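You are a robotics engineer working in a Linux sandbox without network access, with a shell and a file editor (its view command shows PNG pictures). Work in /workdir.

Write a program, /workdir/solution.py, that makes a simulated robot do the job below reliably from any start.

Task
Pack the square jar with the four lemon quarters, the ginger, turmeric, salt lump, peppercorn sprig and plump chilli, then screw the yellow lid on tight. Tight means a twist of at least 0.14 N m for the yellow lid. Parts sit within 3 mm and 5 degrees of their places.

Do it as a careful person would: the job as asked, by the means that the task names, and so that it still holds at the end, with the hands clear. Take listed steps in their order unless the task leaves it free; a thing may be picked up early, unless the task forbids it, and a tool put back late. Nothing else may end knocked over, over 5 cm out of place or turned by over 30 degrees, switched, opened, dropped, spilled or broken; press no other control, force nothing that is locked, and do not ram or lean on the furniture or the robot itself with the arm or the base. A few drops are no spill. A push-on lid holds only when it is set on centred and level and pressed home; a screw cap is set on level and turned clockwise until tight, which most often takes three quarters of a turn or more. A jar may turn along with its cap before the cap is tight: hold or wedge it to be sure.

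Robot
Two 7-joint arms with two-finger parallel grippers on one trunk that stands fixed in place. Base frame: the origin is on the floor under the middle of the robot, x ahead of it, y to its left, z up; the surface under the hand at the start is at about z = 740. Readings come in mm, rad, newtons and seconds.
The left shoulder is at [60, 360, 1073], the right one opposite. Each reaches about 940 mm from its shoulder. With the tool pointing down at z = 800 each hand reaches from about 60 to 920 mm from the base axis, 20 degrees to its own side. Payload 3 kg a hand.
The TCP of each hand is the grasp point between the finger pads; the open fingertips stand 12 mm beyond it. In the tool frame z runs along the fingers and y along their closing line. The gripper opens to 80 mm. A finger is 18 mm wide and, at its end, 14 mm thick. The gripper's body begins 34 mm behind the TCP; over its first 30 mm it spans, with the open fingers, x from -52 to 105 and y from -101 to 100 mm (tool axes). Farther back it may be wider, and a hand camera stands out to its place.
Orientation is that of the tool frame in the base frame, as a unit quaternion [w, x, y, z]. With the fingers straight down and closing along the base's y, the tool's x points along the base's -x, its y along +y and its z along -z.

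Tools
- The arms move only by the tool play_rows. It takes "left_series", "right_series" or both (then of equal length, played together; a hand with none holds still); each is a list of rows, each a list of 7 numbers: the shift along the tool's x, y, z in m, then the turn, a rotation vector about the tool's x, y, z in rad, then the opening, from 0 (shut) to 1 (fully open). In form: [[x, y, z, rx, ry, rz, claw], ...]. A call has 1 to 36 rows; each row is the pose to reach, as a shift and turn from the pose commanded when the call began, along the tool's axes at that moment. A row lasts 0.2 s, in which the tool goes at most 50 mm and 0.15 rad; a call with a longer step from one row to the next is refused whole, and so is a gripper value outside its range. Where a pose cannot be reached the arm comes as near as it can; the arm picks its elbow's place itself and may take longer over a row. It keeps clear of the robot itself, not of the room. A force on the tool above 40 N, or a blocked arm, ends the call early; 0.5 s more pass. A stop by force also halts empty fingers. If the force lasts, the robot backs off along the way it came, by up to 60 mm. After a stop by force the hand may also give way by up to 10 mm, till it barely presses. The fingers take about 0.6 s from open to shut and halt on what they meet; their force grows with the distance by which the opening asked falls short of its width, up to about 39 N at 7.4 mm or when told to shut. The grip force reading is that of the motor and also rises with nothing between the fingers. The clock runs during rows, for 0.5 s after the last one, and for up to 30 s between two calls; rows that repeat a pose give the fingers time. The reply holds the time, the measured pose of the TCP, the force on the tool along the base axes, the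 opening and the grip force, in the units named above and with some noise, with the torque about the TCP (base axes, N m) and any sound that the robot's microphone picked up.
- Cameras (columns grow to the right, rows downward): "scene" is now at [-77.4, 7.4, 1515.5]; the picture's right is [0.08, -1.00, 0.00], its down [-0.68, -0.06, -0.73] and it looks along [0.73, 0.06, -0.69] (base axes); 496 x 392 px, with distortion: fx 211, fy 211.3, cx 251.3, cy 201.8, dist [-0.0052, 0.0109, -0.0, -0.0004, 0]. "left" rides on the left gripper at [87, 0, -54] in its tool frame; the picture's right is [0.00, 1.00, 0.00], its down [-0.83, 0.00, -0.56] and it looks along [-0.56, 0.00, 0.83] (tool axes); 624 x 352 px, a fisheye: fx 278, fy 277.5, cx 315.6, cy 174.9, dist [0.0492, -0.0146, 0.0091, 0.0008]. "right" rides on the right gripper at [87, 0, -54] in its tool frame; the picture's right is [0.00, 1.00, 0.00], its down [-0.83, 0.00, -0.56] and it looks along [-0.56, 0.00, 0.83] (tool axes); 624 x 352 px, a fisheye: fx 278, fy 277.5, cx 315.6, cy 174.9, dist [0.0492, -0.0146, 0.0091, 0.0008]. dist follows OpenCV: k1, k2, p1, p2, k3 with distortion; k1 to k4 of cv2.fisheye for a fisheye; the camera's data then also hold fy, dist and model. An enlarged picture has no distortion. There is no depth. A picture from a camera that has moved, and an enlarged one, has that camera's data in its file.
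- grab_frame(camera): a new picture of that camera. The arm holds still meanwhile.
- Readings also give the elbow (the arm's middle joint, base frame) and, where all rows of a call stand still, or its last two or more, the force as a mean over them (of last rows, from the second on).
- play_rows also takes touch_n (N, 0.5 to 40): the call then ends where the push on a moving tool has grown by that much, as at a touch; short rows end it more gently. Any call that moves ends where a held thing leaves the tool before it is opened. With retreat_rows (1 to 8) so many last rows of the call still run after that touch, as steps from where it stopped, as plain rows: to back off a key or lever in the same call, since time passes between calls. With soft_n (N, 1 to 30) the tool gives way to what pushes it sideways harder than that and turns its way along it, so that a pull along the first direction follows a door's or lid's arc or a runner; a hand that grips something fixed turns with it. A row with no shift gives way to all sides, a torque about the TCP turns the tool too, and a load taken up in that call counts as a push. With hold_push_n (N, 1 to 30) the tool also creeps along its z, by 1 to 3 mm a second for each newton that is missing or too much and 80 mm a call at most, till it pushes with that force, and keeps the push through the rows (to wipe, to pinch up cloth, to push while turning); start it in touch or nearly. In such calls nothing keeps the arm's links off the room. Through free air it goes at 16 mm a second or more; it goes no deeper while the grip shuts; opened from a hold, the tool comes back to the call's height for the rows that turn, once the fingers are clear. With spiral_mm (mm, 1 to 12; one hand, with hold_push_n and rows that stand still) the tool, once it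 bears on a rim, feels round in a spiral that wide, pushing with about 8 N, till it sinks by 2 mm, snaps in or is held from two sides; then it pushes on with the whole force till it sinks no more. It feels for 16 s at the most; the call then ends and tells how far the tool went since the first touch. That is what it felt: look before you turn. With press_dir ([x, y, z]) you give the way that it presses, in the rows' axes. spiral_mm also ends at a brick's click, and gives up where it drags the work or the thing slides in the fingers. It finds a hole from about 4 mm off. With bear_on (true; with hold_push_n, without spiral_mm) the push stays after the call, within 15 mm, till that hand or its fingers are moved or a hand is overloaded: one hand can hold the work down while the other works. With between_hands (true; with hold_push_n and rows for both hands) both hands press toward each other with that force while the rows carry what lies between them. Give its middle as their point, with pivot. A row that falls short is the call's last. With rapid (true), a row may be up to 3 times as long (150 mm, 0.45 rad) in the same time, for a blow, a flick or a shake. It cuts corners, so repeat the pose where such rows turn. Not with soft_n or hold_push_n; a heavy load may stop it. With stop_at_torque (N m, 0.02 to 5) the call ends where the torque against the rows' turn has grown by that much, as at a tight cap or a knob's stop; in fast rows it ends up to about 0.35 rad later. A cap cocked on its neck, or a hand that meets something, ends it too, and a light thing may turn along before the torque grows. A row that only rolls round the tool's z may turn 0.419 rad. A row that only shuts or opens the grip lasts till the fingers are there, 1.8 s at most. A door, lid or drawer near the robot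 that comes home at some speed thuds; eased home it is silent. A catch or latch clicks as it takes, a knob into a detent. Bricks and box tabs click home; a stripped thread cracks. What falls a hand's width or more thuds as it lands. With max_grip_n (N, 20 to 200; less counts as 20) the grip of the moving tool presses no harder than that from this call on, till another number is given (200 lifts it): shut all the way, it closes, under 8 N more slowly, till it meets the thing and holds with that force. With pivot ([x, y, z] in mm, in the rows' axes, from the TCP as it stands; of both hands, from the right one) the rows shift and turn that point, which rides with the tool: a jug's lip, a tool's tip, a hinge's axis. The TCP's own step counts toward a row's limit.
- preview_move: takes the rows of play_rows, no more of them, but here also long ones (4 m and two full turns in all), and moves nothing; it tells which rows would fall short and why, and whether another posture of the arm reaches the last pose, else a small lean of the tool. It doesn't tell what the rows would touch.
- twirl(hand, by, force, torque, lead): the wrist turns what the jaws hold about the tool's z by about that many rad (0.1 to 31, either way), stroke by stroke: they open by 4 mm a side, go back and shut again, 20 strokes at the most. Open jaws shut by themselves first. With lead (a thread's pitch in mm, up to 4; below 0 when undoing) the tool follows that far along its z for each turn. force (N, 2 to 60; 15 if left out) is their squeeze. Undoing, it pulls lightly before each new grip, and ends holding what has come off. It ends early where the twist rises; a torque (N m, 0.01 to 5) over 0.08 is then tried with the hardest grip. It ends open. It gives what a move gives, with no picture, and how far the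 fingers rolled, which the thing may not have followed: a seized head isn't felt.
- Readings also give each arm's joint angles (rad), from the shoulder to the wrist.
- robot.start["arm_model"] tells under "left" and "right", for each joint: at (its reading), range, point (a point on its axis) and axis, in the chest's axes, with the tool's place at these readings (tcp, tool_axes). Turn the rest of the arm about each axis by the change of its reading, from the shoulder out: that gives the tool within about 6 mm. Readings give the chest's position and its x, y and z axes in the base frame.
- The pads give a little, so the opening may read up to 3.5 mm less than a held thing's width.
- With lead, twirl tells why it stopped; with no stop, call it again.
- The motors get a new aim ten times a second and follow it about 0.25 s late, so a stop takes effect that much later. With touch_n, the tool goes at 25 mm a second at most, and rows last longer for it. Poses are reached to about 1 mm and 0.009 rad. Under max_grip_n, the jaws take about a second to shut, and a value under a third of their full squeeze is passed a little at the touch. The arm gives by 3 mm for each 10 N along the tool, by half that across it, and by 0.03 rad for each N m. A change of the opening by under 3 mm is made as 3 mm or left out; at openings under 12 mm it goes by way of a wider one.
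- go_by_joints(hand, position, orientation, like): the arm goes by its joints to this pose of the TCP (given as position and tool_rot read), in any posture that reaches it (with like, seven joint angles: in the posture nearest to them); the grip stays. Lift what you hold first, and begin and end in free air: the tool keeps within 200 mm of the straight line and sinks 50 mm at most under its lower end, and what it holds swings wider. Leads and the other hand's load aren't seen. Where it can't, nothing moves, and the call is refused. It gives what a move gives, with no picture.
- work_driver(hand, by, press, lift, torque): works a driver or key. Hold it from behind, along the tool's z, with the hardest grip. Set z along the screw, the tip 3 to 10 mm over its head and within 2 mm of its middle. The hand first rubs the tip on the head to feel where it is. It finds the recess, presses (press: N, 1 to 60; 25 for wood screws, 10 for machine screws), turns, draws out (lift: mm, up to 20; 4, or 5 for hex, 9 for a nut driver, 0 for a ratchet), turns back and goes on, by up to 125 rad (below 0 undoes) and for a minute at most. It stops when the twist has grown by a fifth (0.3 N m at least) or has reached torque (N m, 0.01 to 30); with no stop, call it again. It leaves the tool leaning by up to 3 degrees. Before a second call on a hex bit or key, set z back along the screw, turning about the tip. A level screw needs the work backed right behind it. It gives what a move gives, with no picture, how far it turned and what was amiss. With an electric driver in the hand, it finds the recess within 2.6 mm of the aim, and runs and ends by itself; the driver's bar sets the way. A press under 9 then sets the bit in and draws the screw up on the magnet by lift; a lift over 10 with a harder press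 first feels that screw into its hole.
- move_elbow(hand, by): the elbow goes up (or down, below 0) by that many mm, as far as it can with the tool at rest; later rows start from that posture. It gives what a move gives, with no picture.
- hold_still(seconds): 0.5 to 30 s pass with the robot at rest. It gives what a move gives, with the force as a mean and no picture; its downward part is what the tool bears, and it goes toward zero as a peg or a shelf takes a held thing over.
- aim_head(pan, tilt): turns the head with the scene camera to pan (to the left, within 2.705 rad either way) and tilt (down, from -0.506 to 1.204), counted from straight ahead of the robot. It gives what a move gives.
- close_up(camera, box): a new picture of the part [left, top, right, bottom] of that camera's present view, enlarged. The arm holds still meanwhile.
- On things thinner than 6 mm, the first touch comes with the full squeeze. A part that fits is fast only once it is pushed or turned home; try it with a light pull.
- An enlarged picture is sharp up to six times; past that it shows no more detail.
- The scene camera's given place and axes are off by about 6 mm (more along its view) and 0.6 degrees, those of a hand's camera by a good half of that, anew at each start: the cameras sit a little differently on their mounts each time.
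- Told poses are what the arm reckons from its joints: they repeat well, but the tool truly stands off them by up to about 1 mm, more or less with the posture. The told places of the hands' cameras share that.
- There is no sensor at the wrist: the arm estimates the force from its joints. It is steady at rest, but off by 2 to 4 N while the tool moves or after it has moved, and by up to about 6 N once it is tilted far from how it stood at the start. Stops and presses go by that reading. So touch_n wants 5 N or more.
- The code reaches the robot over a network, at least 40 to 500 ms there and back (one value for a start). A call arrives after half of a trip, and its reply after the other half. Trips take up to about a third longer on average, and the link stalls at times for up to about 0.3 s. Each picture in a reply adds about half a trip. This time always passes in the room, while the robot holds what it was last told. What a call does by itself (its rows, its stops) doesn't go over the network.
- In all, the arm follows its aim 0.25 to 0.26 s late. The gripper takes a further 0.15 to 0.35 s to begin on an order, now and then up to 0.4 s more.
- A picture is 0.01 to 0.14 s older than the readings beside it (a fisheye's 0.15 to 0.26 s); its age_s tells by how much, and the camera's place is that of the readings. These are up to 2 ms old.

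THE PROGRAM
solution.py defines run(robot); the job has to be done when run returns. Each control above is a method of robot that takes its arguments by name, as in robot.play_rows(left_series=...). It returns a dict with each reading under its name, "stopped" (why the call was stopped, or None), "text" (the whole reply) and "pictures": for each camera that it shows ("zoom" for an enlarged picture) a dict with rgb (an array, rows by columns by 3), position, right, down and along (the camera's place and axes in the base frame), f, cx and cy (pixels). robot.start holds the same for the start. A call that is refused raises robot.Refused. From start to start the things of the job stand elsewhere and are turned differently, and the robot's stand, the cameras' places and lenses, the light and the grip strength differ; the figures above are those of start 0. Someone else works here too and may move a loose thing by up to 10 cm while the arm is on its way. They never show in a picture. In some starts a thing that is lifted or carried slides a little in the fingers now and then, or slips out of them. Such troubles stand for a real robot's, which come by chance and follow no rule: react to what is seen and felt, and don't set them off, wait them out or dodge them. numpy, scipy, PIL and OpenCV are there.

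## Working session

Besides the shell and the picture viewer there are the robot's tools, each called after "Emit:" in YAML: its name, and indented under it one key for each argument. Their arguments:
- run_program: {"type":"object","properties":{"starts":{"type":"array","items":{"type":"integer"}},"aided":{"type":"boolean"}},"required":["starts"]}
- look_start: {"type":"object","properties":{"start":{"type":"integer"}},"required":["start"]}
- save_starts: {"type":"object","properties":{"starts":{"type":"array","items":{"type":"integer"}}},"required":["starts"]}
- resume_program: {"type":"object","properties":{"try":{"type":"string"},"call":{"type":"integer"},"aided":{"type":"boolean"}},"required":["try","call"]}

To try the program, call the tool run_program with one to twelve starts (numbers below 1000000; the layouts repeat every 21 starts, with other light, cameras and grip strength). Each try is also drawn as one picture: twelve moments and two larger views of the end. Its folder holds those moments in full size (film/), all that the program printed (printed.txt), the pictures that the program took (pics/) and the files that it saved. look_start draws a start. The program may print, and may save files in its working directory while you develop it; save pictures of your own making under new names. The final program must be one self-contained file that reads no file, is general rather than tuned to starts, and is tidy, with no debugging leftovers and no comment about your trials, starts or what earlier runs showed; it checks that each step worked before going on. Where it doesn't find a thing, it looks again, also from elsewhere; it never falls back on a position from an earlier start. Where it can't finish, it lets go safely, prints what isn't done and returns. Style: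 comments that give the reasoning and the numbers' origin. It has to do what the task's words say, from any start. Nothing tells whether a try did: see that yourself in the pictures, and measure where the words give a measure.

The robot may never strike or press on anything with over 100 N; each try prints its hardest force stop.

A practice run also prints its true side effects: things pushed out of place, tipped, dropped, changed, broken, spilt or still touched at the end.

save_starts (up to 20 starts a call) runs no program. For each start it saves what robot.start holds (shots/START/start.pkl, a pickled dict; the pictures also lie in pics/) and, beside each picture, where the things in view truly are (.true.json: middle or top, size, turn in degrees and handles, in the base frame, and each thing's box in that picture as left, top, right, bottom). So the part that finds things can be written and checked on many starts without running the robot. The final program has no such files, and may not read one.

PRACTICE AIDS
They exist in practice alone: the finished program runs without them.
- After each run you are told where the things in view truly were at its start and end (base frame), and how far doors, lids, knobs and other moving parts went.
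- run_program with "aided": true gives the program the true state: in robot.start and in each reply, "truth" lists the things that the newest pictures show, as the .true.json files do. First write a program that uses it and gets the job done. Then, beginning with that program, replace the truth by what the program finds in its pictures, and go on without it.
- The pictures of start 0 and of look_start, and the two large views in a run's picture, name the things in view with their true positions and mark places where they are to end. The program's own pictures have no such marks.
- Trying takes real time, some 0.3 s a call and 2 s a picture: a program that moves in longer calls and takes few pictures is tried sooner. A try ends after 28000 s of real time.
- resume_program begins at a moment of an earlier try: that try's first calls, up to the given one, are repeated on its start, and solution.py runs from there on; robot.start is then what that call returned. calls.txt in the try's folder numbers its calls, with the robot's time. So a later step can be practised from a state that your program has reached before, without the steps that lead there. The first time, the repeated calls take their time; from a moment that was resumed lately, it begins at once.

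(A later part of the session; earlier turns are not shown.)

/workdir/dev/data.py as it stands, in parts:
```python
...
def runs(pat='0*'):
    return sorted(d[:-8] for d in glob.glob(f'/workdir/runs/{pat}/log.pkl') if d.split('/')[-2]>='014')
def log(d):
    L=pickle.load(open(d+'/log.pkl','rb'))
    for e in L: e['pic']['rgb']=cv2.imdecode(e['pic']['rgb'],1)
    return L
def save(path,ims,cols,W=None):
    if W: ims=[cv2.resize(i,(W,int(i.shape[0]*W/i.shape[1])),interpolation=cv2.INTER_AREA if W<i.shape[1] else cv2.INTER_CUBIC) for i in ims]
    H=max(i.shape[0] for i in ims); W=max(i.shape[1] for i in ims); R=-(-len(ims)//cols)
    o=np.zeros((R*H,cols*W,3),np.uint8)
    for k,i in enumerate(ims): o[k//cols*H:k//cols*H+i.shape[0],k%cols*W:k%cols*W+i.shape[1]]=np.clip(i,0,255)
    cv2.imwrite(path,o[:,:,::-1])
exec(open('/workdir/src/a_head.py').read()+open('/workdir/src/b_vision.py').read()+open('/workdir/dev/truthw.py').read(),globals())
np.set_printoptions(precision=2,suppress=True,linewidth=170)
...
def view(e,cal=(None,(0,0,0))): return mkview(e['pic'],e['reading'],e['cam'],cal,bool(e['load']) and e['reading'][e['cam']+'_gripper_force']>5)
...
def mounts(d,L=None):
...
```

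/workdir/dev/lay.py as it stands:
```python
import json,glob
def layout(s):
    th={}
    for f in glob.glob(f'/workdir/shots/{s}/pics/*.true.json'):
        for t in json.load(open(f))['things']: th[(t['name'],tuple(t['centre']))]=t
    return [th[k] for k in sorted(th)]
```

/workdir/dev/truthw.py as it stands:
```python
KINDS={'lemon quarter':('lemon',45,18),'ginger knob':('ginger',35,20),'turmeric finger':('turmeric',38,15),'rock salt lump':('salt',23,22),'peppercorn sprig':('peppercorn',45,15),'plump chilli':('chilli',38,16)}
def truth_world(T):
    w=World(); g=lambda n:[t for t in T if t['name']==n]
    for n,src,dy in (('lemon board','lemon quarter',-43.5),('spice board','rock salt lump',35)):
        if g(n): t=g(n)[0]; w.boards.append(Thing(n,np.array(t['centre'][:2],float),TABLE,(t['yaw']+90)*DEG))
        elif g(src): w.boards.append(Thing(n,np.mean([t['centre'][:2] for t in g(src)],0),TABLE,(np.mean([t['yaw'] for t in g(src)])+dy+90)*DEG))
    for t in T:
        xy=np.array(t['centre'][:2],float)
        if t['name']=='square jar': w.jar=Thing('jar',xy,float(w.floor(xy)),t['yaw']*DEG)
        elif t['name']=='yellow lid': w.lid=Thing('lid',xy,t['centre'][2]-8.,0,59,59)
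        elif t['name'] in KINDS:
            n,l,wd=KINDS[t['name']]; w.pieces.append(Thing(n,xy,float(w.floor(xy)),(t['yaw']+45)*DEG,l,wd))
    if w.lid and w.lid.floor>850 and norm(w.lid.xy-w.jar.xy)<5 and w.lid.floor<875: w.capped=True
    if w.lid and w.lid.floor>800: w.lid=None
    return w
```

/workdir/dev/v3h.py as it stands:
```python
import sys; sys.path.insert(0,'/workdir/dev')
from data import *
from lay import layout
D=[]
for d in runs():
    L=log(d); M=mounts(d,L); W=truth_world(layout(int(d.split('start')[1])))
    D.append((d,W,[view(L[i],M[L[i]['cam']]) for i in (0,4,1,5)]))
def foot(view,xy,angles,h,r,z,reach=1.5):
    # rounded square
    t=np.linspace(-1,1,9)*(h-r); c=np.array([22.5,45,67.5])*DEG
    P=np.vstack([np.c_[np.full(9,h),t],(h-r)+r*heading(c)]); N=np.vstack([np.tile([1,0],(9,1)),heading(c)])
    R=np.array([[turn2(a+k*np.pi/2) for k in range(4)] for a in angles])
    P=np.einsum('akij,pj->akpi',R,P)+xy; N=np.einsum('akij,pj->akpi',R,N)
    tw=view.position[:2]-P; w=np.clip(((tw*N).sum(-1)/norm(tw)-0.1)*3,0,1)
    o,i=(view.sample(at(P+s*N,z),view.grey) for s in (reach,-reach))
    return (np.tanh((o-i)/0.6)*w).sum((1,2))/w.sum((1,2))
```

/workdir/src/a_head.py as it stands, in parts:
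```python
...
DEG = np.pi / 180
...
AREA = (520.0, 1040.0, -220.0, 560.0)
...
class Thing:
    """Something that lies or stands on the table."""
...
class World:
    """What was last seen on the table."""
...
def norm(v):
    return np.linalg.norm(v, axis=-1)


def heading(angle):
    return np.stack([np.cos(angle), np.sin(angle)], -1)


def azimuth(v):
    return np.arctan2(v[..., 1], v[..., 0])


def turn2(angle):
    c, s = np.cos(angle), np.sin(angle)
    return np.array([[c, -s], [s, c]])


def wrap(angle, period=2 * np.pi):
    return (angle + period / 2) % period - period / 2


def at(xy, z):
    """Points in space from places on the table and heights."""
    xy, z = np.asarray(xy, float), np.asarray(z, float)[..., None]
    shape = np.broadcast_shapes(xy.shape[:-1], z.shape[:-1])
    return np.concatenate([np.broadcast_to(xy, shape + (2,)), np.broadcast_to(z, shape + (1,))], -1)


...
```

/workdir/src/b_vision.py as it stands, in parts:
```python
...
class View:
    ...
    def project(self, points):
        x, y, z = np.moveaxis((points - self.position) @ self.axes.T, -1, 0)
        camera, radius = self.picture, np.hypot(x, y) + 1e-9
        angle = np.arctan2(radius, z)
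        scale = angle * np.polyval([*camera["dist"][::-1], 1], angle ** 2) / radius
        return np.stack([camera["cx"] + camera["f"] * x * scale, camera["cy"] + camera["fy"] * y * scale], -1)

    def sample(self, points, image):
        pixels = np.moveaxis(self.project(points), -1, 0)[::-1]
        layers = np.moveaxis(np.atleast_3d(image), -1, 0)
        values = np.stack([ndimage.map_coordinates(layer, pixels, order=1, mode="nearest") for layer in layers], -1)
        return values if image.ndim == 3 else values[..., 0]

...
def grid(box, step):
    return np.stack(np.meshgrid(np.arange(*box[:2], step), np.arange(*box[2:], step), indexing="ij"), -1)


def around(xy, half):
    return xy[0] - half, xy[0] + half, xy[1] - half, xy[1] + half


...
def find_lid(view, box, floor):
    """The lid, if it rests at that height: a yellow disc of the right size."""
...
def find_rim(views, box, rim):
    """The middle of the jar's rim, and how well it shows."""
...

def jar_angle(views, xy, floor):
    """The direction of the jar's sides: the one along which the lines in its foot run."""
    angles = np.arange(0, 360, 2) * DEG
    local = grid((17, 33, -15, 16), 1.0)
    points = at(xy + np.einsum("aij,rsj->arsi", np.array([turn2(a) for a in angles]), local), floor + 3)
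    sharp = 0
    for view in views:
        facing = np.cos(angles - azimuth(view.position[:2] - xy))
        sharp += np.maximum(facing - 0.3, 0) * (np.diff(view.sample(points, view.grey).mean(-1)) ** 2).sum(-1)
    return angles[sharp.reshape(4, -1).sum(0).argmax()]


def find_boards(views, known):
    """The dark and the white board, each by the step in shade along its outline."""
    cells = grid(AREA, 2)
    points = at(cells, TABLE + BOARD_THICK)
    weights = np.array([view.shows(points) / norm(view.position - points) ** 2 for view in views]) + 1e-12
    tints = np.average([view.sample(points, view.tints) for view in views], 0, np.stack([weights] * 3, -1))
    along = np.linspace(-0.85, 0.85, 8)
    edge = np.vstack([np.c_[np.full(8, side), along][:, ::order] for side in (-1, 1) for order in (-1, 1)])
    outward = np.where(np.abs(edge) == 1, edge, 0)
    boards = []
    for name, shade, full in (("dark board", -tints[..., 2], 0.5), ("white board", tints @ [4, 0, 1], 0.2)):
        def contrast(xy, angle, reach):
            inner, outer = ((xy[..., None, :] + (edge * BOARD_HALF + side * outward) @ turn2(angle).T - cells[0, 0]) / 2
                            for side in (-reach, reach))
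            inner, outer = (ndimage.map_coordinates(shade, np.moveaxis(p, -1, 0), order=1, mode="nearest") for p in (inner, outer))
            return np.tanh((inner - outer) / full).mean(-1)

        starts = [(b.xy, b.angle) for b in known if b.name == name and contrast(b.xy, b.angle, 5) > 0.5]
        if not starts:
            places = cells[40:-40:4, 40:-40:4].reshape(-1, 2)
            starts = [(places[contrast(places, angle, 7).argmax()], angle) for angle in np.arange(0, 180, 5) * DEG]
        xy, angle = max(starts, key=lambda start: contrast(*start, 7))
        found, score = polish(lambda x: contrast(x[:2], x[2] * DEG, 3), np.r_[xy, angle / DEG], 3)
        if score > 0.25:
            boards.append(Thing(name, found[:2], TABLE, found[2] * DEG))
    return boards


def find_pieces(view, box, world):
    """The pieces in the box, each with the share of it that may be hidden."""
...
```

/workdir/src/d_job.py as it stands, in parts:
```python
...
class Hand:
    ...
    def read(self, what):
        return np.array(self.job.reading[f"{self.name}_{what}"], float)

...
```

View /tmp/a.png

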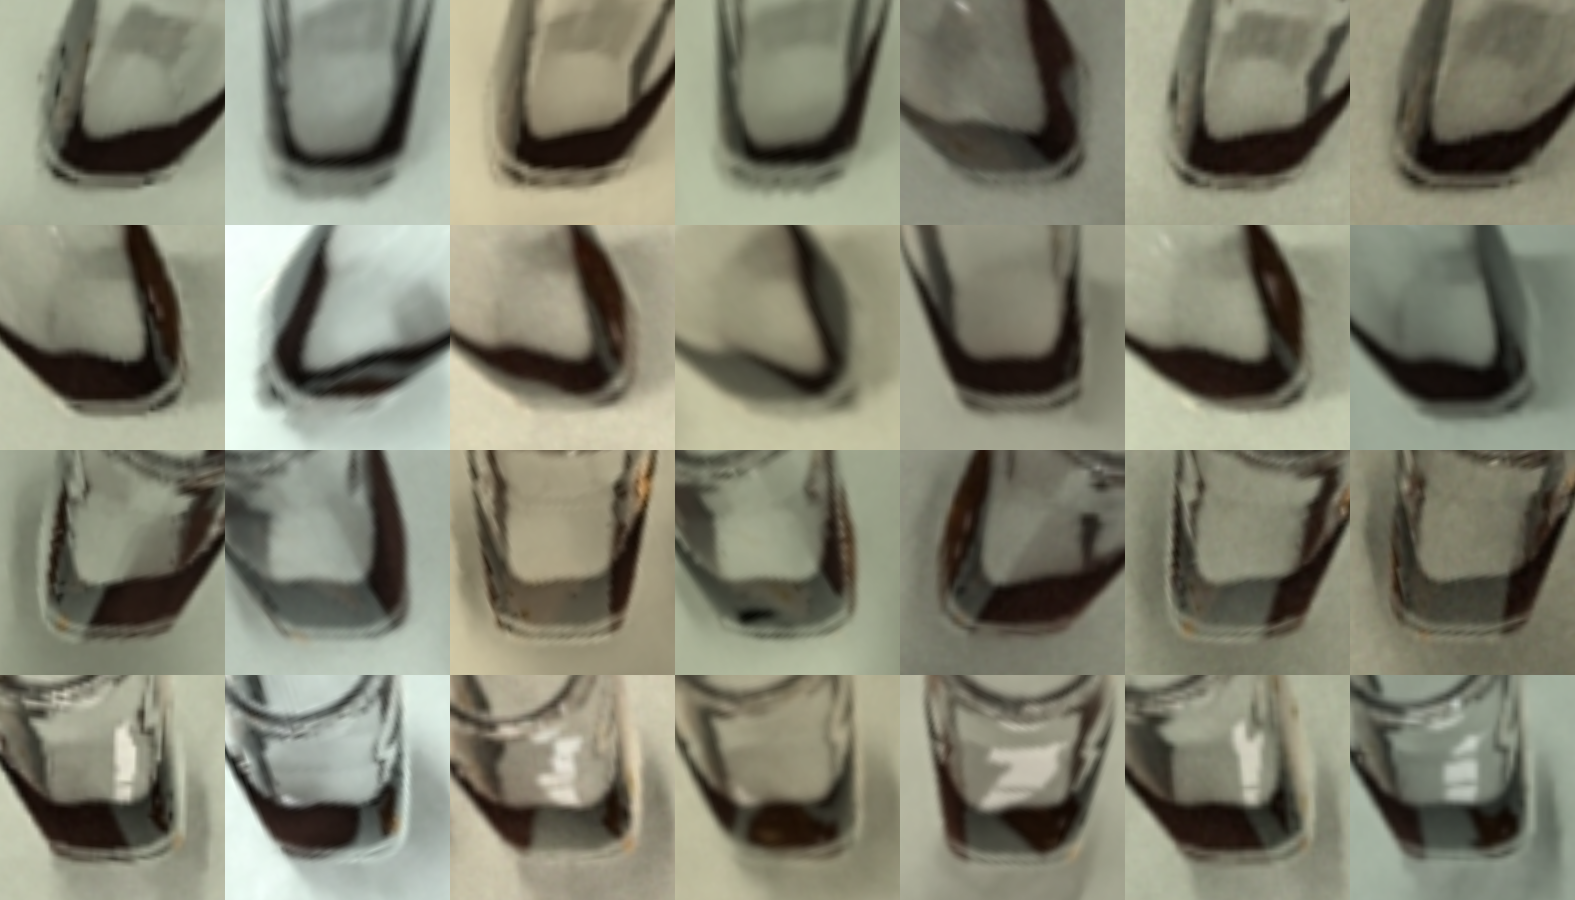

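```bash
cd /workdir; cp dev/v3h.py dev/v3.py; cat >> dev/v3.py <<'E'
import time
A=np.arange(0,90,3)*DEG
OFF=grid((-5,5.1,-5,5.1),1.0).reshape(-1,2)
def foot2(view,xy,a,h,r,z,reach=1.2,sil=0):
    n=np.arange(0,360,90)*DEG
    t=np.linspace(-1,1,9)*(h-r); c=np.array([22.5,45,67.5])*DEG
    P=np.vstack([np.c_[np.full(9,h),t],(h-r)+r*heading(c)]); N=np.vstack([np.tile([1,0],(9,1)),heading(c)])
    P=np.vstack([P@turn2(a+k).T for k in n]); N=np.vstack([N@turn2(a+k).T for k in n])
    tw=view.position[:2]-xy; w=np.clip((N@tw/norm(tw)-0.1)*3,0,1)
    P,N,w=P[w>0],N[w>0],w[w>0]
    o,i=(view.sample(at(xy+OFF[:,None]+P+s*N,z),view.grey) for s in (reach,-reach))
    s=(np.tanh((o-i)/0.6)*w).sum(1)/w.sum()
    if sil:
        dist=norm(tw); az=azimuth(tw); zs=np.linspace(765,835,10); h,r=27.6,12
        for sg in (1,-1):
            nn=heading(az+sg*np.arccos(32/dist))
            C=np.array([turn2(a+k)@[h-r,h-r] for k in n]); c=C[(C@nn).argmax()]
            o,i=(view.sample(at((xy+OFF+c+(r+e)*nn)[:,None],zs[None]),view.grey) for e in (1.5,-1.5))
            s=s+sil*np.tanh(np.abs(o-i)/0.4).mean(1)/2
    return s.max()
X=[find_rim(V[:2],AREA,868)[0] for d,W,V in D]
for par in ((25,12,753,1.2,0),(25,9,753,1.2,0),(25,12,753,1.2,1),(26,12,756,1.2,1),(25,10,753,1.2,.5)):
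  print(par)
  for (d,W,V),xy in zip(D,X):
    S=np.array([[foot2(v,xy,a,*par) for a in A] for v in V])
    e=lambda s:round(wrap(A[s.argmax()]-W.jar.angle,np.pi/2)/DEG)
    print('  ',d[-8:],[e(s) for s in S],'front',e(S[:2].sum(0)),'over',e(S[2:].sum(0)),'all',e(S.sum(0)))
E
python dev/v3.py
```

```text
(25, 12, 753, 1.2, 0)
   4_start0 [8, 5, -1, 2] front 5 over 2 all 2
   4_start1 [4, 25, 1, -8] front 43 over 7 all 4
   _start11 [1, 7, 1, -5] front 1 over 1 all 1
   _start16 [-5, -8, 1, 4] front -5 over 1 all 1
   5_start2 [-1, 2, 2, 2] front -1 over 2 all 2
   5_start3 [22, 1, 1, -2] front 1 over 1 all 1
   5_start4 [3, 3, 0, -6] front 3 over -3 all 0
   5_start5 [-8, 1, 1, 1] front -2 over 1 all 1
   5_start7 [5, -7, -1, 2] front -4 over -1 all -1
   5_start8 [-4, 5, -4, 2] front -1 over -4 all -4
(25, 9, 753, 1.2, 0)
   4_start0 [8, 5, -1, -1] front 5 over -1 all 2
   4_start1 [1, 22, -17, -5] front 10 over -17 all 10
   _start11 [1, 4, 1, -5] front 1 over 1 all 1
   _start16 [4, -11, 4, 4] front 4 over 4 all 4
   5_start2 [-1, 2, 2, 8] front -1 over 2 all 2
   5_start3 [13, 1, -5, -5] front 1 over -5 all 1
   5_start4 [3, 3, 0, -3] front 3 over -3 all 0
   5_start5 [4, 4, 1, 1] front 4 over 1 all 1
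   5_start7 [5, -4, -1, 2] front 2 over -1 all -1
   5_start8 [20, 2, -4, -1] front 2 over -1 all -1
(25, 12, 753, 1.2, 1)
   4_start0 [2, 2, -1, -1] front 2 over -1 all 2
   4_start1 [1, 1, -17, 1] front 1 over 1 all 1
   _start11 [1, 7, 1, 10] front 1 over 4 all 1
   _start16 [-2, 7, 1, 13] front 4 over 1 all 1
   5_start2 [-1, 2, 5, 8] front -1 over 5 all 5
   5_start3 [1, 4, -5, 1] front 4 over 1 all -2
   5_start4 [-6, 3, -3, 0] front 3 over 0 all 0
   5_start5 [-8, 1, -5, 7] front 4 over 7 all 4
   5_start7 [2, -1, -22, 2] front -1 over -1 all -1
   5_start8 [-4, 2, -7, -1] front 2 over -7 all 2
(26, 12, 756, 1.2, 1)
   4_start0 [-1, 2, -1, -1] front 2 over -1 all 2
   4_start1 [-20, 7, -20, 1] front 7 over 1 all 1
   _start11 [1, 4, 1, -2] front 1 over -2 all 1
   _start16 [-2, 4, -2, 13] front 4 over 1 all -2
   5_start2 [-1, 2, 5, 5] front -1 over 5 all 5
   5_start3 [1, 4, 1, 1] front 4 over 1 all -2
   5_start4 [0, 3, 0, 0] front 3 over 0 all 0
   5_start5 [-2, 1, -2, 7] front 1 over -2 all 1
   5_start7 [2, -1, -10, 2] front -1 over -1 all -1
   5_start8 [-4, 5, -7, 2] front 2 over -7 all 2
(25, 10, 753, 1.2, 0.5)
   4_start0 [2, 2, -1, -1] front 2 over -1 all 2
   4_start1 [4, 19, -17, 1] front 4 over -17 all 1
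   _start11 [1, 7, 1, -2] front 1 over 4 all 4
   _start16 [1, 4, 1, 4] front 4 over 1 all 1
   5_start2 [-1, 2, 5, 8] front -1 over 5 all 5
   5_start3 [1, 4, -2, 1] front 4 over 1 all 1
   5_start4 [-9, 3, -3, 0] front 3 over 0 all 0
   5_start5 [-8, 1, -5, 13] front 1 over 1 all 1
   5_start7 [5, -1, -10, 2] front 5 over -1 all -1
   5_start8 [-4, 2, -7, -1] front 2 over -7 all 2
```

```bash
cd /workdir; python - <<'E'
import re
s=open('src/b_vision.py').read()
a=s.index('def jar_angle'); b=s.index('def find_boards')
s=s[:a]+'''def jar_angle(views, xy, floor):
    """The direction of the jar's sides. Its floor, 13 mm up, shows as a dark square
    with round corners, of which each view gives the sides toward it."""
    normals = np.repeat(np.arange(0, 360, 90), 12) + np.tile([0] * 9 + [22.5, 45, 67.5], 4)
    side = np.vstack([np.c_[np.full(9, 13), np.linspace(-13, 13, 9)], np.full((3, 2), 13)])
    core = np.vstack([side @ turn2(quarter * np.pi / 2).T for quarter in range(4)])
    middles = grid(around(xy, 5), 1.0).reshape(-1, 1, 2)

    def contrast(view, angle):
        outward, toward = heading(normals * DEG + angle), view.position[:2] - xy
        weights = np.clip(3 * (outward @ toward / norm(toward) - 0.1), 0, 1)
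        inner, outer = (view.sample(at(middles + core @ turn2(angle).T + radius * outward, floor + 13), view.grey)
                        for radius in (10.8, 13.2))
        return np.average(np.tanh((outer - inner) / 0.6), 1, weights).max()

    return max(np.arange(0, 90, 3) * DEG, key=lambda angle: sum(contrast(view, angle) for view in views))


'''+s[b:]
open('src/b_vision.py','w').write(s)
E
cat > dev/v4.py <<'E'
import sys,time; sys.path.insert(0,'/workdir/dev')
from data import *
from lay import layout
for d in runs():
    L=log(d); M=mounts(d,L); W=truth_world(layout(int(d.split('start')[1])))
    vs=[view(L[i],M[L[i]['cam']]) for i in(0,4,1,5)]
    xy,sc=find_rim(vs[:2],AREA,868)
    print(d,'yaw %.0f'%(wrap(jar_angle(vs,xy,740)-W.jar.angle,np.pi/2)/DEG))
    w=World(Thing('jar',xy),find_lid(vs[0],AREA,740),boards=find_boards(vs[:2],[]))
    for v,tag in zip(vs,('Lf','Rf','Lo','Ro')):
        out=[]
        for p,cut in find_pieces(v,AREA,w):
            t=min(W.pieces,key=lambda t:norm(t.xy-p.xy))
            if norm(t.xy-p.xy)>20 or t.name!=p.name: out.append('FALSE %s %s %d%s'%(p.name,p.xy.round(),p.dbg[0],'c'*int(cut)))
            else: out.append('%s %.0f/%.0f%s'%(p.name[:3],norm(t.xy-p.xy),wrap(p.angle-t.angle,np.pi)/DEG,'c'*int(cut)))
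        print('   ',tag,' | '.join(out))
E
python dev/v4.py
```

```text
/workdir/runs/014_start0 yaw 2
    Lf lem 5/2 | lem 7/1 | lem 7/2 | lem 7/2 | gin 2/5 | FALSE ginger [868. -17.] 273 | tur 2/3 | sal 1/24 | FALSE salt [ 993. -212.] 272c | pep 2/1 | chi 2/-14
    Rf lem 10/2 | lem 12/-7 | lem 10/-4 | lem 12/2 | gin 2/15 | FALSE ginger [874. -16.] 181 | tur 2/1 | sal 3/22 | pep 1/1 | chi 2/-8
    Lo FALSE lemon [656. 164.] 311c | lem 4/2 | lem 5/-1 | lem 3/-0 | lem 5/1 | gin 4/24c | tur 2/6 | sal 2/12 | pep 2/3 | chi 2/-4
    Ro FALSE lemon [653. 127.] 269c | lem 11/-3 | lem 12/-6 | lem 9/-2 | lem 11/-6 | gin 3/14 | tur 2/4 | sal 2/-11 | pep 2/3 | chi 2/-4
/workdir/runs/014_start1 yaw 4
    Lf FALSE lemon [634.  76.] 274c | lem 1/1 | lem 3/1 | lem 4/2 | lem 3/3 | gin 7/-1 | tur 15/1 | sal 12/26 | FALSE salt [ 923. -224.] 301 | FALSE salt [ 959. -226.] 151 | pep 14/11c | chi 13/-20
    Rf lem 9/3 | lem 10/-4 | lem 10/-1 | lem 10/5 | gin 3/12 | tur 3/2 | sal 1/48 | pep 2/1 | chi 2/-10
    Lo FALSE lemon [658.  81.] 929c | lem 9/0 | lem 10/1 | lem 7/-0 | lem 9/-0 | tur 10/4 | FALSE salt [526.  96.] 1573c | FALSE salt [ 810. -148.] 2580 | sal 3/-82c | FALSE salt [1005. -208.] 272c | pep 11/1 | chi 12/-7
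    Ro lem 9/-2 | lem 11/-9 | lem 9/-2 | lem 10/-3 | gin 2/16 | tur 3/2 | FALSE salt [ 526. -168.] 945c | sal 1/-10 | pep 2/2 | chi 2/-6
/workdir/runs/015_start11 yaw 1
    Lf FALSE lemon [704.  68.] 343c | lem 6/-0 | lem 9/2 | lem 8/3 | lem 9/2 | gin 2/6 | tur 1/4 | FALSE salt [732. 398.] 1720 | sal 1/17 | pep 2/7 | chi 3/-14
    Rf lem 11/3 | lem 12/3 | lem 11/1 | lem 13/3 | gin 2/13 | tur 2/2 | FALSE salt [732. 355.] 156004c | sal 2/20 | pep 2/3 | chi 3/-10
    Lo FALSE lemon [730.  72.] 367c | lem 4/-1 | lem 5/0 | lem 4/-0 | lem 6/0 | gin 2/16c | tur 6/13c | sal 4/6 | pep 3/4c | chi 3/-1
    Ro lem 12/-1 | lem 12/-4 | lem 10/-3 | lem 13/-1 | gin 2/11 | tur 2/3 | FALSE salt [639. 391.] 8378c | FALSE salt [637. 541.] 5048c | FALSE salt [788. 321.] 27285c | sal 2/-18 | pep 2/1 | chi 3/-5
/workdir/runs/015_start16 yaw 1
    Lf FALSE lemon [674. 126.] 231c | lem 4/1 | lem 2/-3 | lem 4/-3 | lem 5/0 | gin 3/9 | FALSE ginger [866. -32.] 194c | tur 4/1 | sal 4/33 | pep 1/2c | chi 4/-15
    Rf lem 12/4 | lem 9/3 | lem 12/5 | lem 11/2 | gin 3/13 | tur 2/2 | sal 2/-6 | pep 1/3 | chi 2/-8
    Lo FALSE lemon [707. 131.] 263c | lem 3/0 | lem 3/3 | lem 4/2 | lem 2/1 | tur 3/6 | sal 4/15 | pep 2/6 | chi 3/-7
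    Ro lem 9/-1 | lem 13/15c | lem 9/1 | lem 8/-0 | gin 3/11 | tur 3/1 | sal 0/-13 | pep 0/2 | chi 2/-8
/workdir/runs/015_start2 yaw 2
    Lf lem 6/-0 | lem 6/-10 | lem 8/-7 | lem 9/-1 | gin 2/10 | tur 5/5 | sal 5/9 | pep 1/4 | chi 4/-3
    Rf lem 11/5 | lem 8/0 | lem 12/5 | lem 12/8 | gin 2/12 | tur 3/6 | sal 1/0 | pep 2/2 | chi 2/-7
    Lo FALSE lemon [699. 118.] 323c | lem 4/2 | lem 1/0 | lem 4/-0 | lem 4/-0c | FALSE salt [527.  98.] 900 | sal 5/5 | pep 1/1 | chi 4/3
    Ro lem 11/3 | lem 12/7 | lem 10/5 | gin 3/13 | tur 3/2 | sal 1/-15 | pep 1/5 | chi 2/-6
/workdir/runs/015_start3 yaw 1
    Lf lem 5/-1 | lem 3/2 | FALSE lemon [803. -41.] 281 | lem 4/0 | lem 5/-2 | gin 0/9 | tur 4/5 | sal 3/17 | FALSE salt [ 847. -217.] 199 | FALSE salt [ 880. -221.] 755 | FALSE salt [ 934. -218.] 694 | FALSE salt [ 962. -213.] 191c | pep 1/3 | chi 1/-17
    Rf lem 1/4 | lem 2/3 | lem 1/4 | lem 1/5 | gin 3/10 | tur 2/1 | sal 1/17 | FALSE salt [ 988. -214.] 1610c | pep 1/4 | chi 1/-10
    Lo FALSE lemon [646. 152.] 335c | lem 3/0 | lem 3/0 | lem 3/0 | lem 3/-0 | gin 1/25c | tur 5/17c | FALSE salt [526. 135.] 1115 | sal 5/-2 | FALSE salt [1017. -212.] 397c | pep 1/0 | chi 2/3
    Ro FALSE lemon [648. 122.] 365c | lem 2/-1 | lem 4/-5 | lem 3/-3 | lem 3/0 | gin 3/12 | tur 2/2 | FALSE salt [525. -76.] 1279 | sal 3/-12 | pep 1/3 | chi 0/-5
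/workdir/runs/015_start4 yaw 0
    Lf lem 6/2 | lem 3/-1 | lem 5/-1 | lem 5/0 | gin 2/9 | tur 2/2 | sal 3/19 | FALSE salt [ 845. -211.] 152 | FALSE salt [ 924. -218.] 370 | FALSE salt [ 960. -220.] 161 | FALSE salt [ 974. -218.] 152c | pep 5/2c | chi 1/-15
    Rf lem 11/4 | lem 8/4 | lem 12/5 | lem 10/5 | gin 2/11 | tur 3/2 | sal 2/32 | pep 1/3 | chi 3/-8
    Lo FALSE lemon [678. 167.] 250c | lem 5/2 | lem 5/1 | lem 2/1 | lem 5/1 | gin 3/4c | tur 4/6 | sal 5/0 | pep 3/3 | chi 1/-4
    Ro FALSE lemon [673. 125.] 339c | lem 11/-4 | lem 12/15c | lem 10/1 | lem 9/-1 | gin 1/13 | tur 3/2 | sal 0/-13 | pep 0/2 | chi 3/-7
/workdir/runs/015_start5 yaw 1
    Lf lem 5/1 | lem 2/-4 | lem 4/-2 | lem 5/-1 | gin 1/10 | tur 2/2 | sal 2/13 | FALSE salt [ 850. -216.] 157 | FALSE salt [ 874. -218.] 340 | FALSE salt [ 969. -226.] 198c | pep 2/3 | chi 1/-6
    Rf lem 11/2 | lem 8/3 | lem 10/7 | lem 9/4 | gin 1/12 | tur 3/4 | sal 2/2 | pep 2/1 | chi 2/-8
    Lo FALSE lemon [658. 139.] 331c | lem 4/-0 | lem 3/2 | lem 1/1 | lem 3/1 | FALSE salt [527.  82.] 660c | sal 4/8 | chi 0/5
    Ro FALSE lemon [658. 102.] 236c | lem 11/-3 | lem 15/22c | lem 11/4 | lem 9/-2 | gin 2/15 | tur 3/3 | sal 3/-18 | pep 1/2 | chi 2/-4
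/workdir/runs/015_start7 yaw 2
    Lf lem 5/-1 | lem 2/-4 | lem 4/-2 | lem 5/-2 | gin 1/10 | tur 2/4 | sal 2/17 | pep 1/4 | chi 1/-6
    Rf lem 12/4 | lem 8/0 | lem 12/4 | lem 12/6 | gin 3/11 | tur 2/2 | sal 2/3 | pep 1/4 | chi 2/-8
    Lo FALSE lemon [677. 140.] 265c | lem 4/-0 | lem 3/0 | lem 4/0 | lem 3/-2 | sal 5/-0 | chi 2/-0
    Ro FALSE lemon [683. 107.] 231c | lem 10/-2 | lem 11/4 | lem 10/1 | gin 3/14 | tur 2/3 | sal 2/-17 | pep 2/2 | chi 3/-7
/workdir/runs/015_start8 yaw -1
    Lf lem 5/1 | FALSE lemon [684. 140.] 209c | lem 7/-1 | lem 7/1 | lem 7/1 | FALSE lemon [810. -27.] 251 | gin 0/8 | tur 3/2 | sal 2/33 | pep 4/4 | chi 1/-12
    Rf lem 12/-1 | lem 14/-6 | lem 11/-4 | lem 14/1 | gin 3/13 | tur 3/1 | sal 2/12 | pep 2/2 | chi 1/-9
    Lo lem 3/3 | lem 4/1 | FALSE lemon [719. 146.] 204c | lem 1/-1 | lem 3/1 | gin 1/9 | tur 3/3c | sal 5/11 | pep 2/9c | chi 2/-4
    Ro lem 10/-3 | lem 11/-6 | lem 13/18c | lem 10/-5 | gin 3/12 | tur 2/2 | sal 2/-12 | pep 0/1 | chi 1/-7
```

```bash
cd /workdir; cat > dev/v5.py <<'E'
import sys,time; sys.path.insert(0,'/workdir/dev')
from data import *
from lay import layout
ims=[]
PAL=np.array([[200,200,200],[90,50,20],[255,255,0],[210,170,110],[255,120,0],[255,150,255],[0,150,0],[255,0,0],[0,120,255]])
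for d,i in ((runs()[0],4),(runs()[2],4),(runs()[5],0)):
    L=log(d); M=mounts(d,L); W=truth_world(layout(int(d.split('start')[1])))
    v=view(L[i],M[L[i]['cam']])
    im=cv2.resize(v.picture['rgb'],None,fx=1.5,fy=1.5,interpolation=cv2.INTER_CUBIC)
    for p in W.pieces:
        cv2.circle(im,tuple(((v.project(at(p.xy,758))+.5)*1.5).astype(int)),1,(0,0,255),-1)
    print([(p.name,p.xy,p.floor) for p in W.pieces][:6], find_boards([v],[]))
    ims+=[im,cv2.resize(PAL[v.kinds].astype(np.uint8),None,fx=1.5,fy=1.5,interpolation=cv2.INTER_NEAREST)]
save('/tmp/a.png',ims,2)
E
python dev/v5.py
```

```text
[('ginger', array([745.,  -6.]), 750.0), ('lemon', array([670., 325.]), 750.0), ('lemon', array([719., 388.]), 750.0), ('lemon', array([752., 273.]), 750.0), ('lemon', array([798., 333.]), 750.0), ('peppercorn', array([868., -17.]), 750.0)] [Thing(name='dark board', xy=array([801.71, -54.58]), floor=740.0, angle=np.float64(3.0216548182564344), length=0.0, width=0.0), Thing(name='white board', xy=array([802.41, -54.52]), floor=740.0, angle=np.float64(3.0217369496237616), length=0.0, width=0.0)]
[('ginger', array([673., -52.]), 750.0), ('lemon', array([729., 285.]), 750.0), ('lemon', array([755., 361.]), 750.0), ('lemon', array([823., 262.]), 750.0), ('lemon', array([848., 332.]), 750.0), ('peppercorn', array([796., -48.]), 750.0)] [Thing(name='dark board', xy=array([736.99, -92.  ]), floor=740.0, angle=np.float64(4.955032539061334e-05), length=0.0, width=0.0), Thing(name='white board', xy=array([737.13, -91.8 ]), floor=740.0, angle=np.float64(0.00439026225234378), length=0.0, width=0.0)]
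[('ginger', array([684., -49.]), 750.0), ('lemon', array([727., 249.]), 750.0), ('lemon', array([728., 329.]), 750.0), ('lemon', array([824., 257.]), 750.0), ('lemon', array([825., 332.]), 750.0), ('peppercorn', array([807., -41.]), 750.0)] [Thing(name='dark board', xy=array([748.06, -84.77]), floor=740.0, angle=np.float64(0.02904000095327918), length=0.0, width=0.0), Thing(name='white board', xy=array([748.36, -85.03]), floor=740.0, angle=np.float64(0.03354424549934198), length=0.0, width=0.0)]
```

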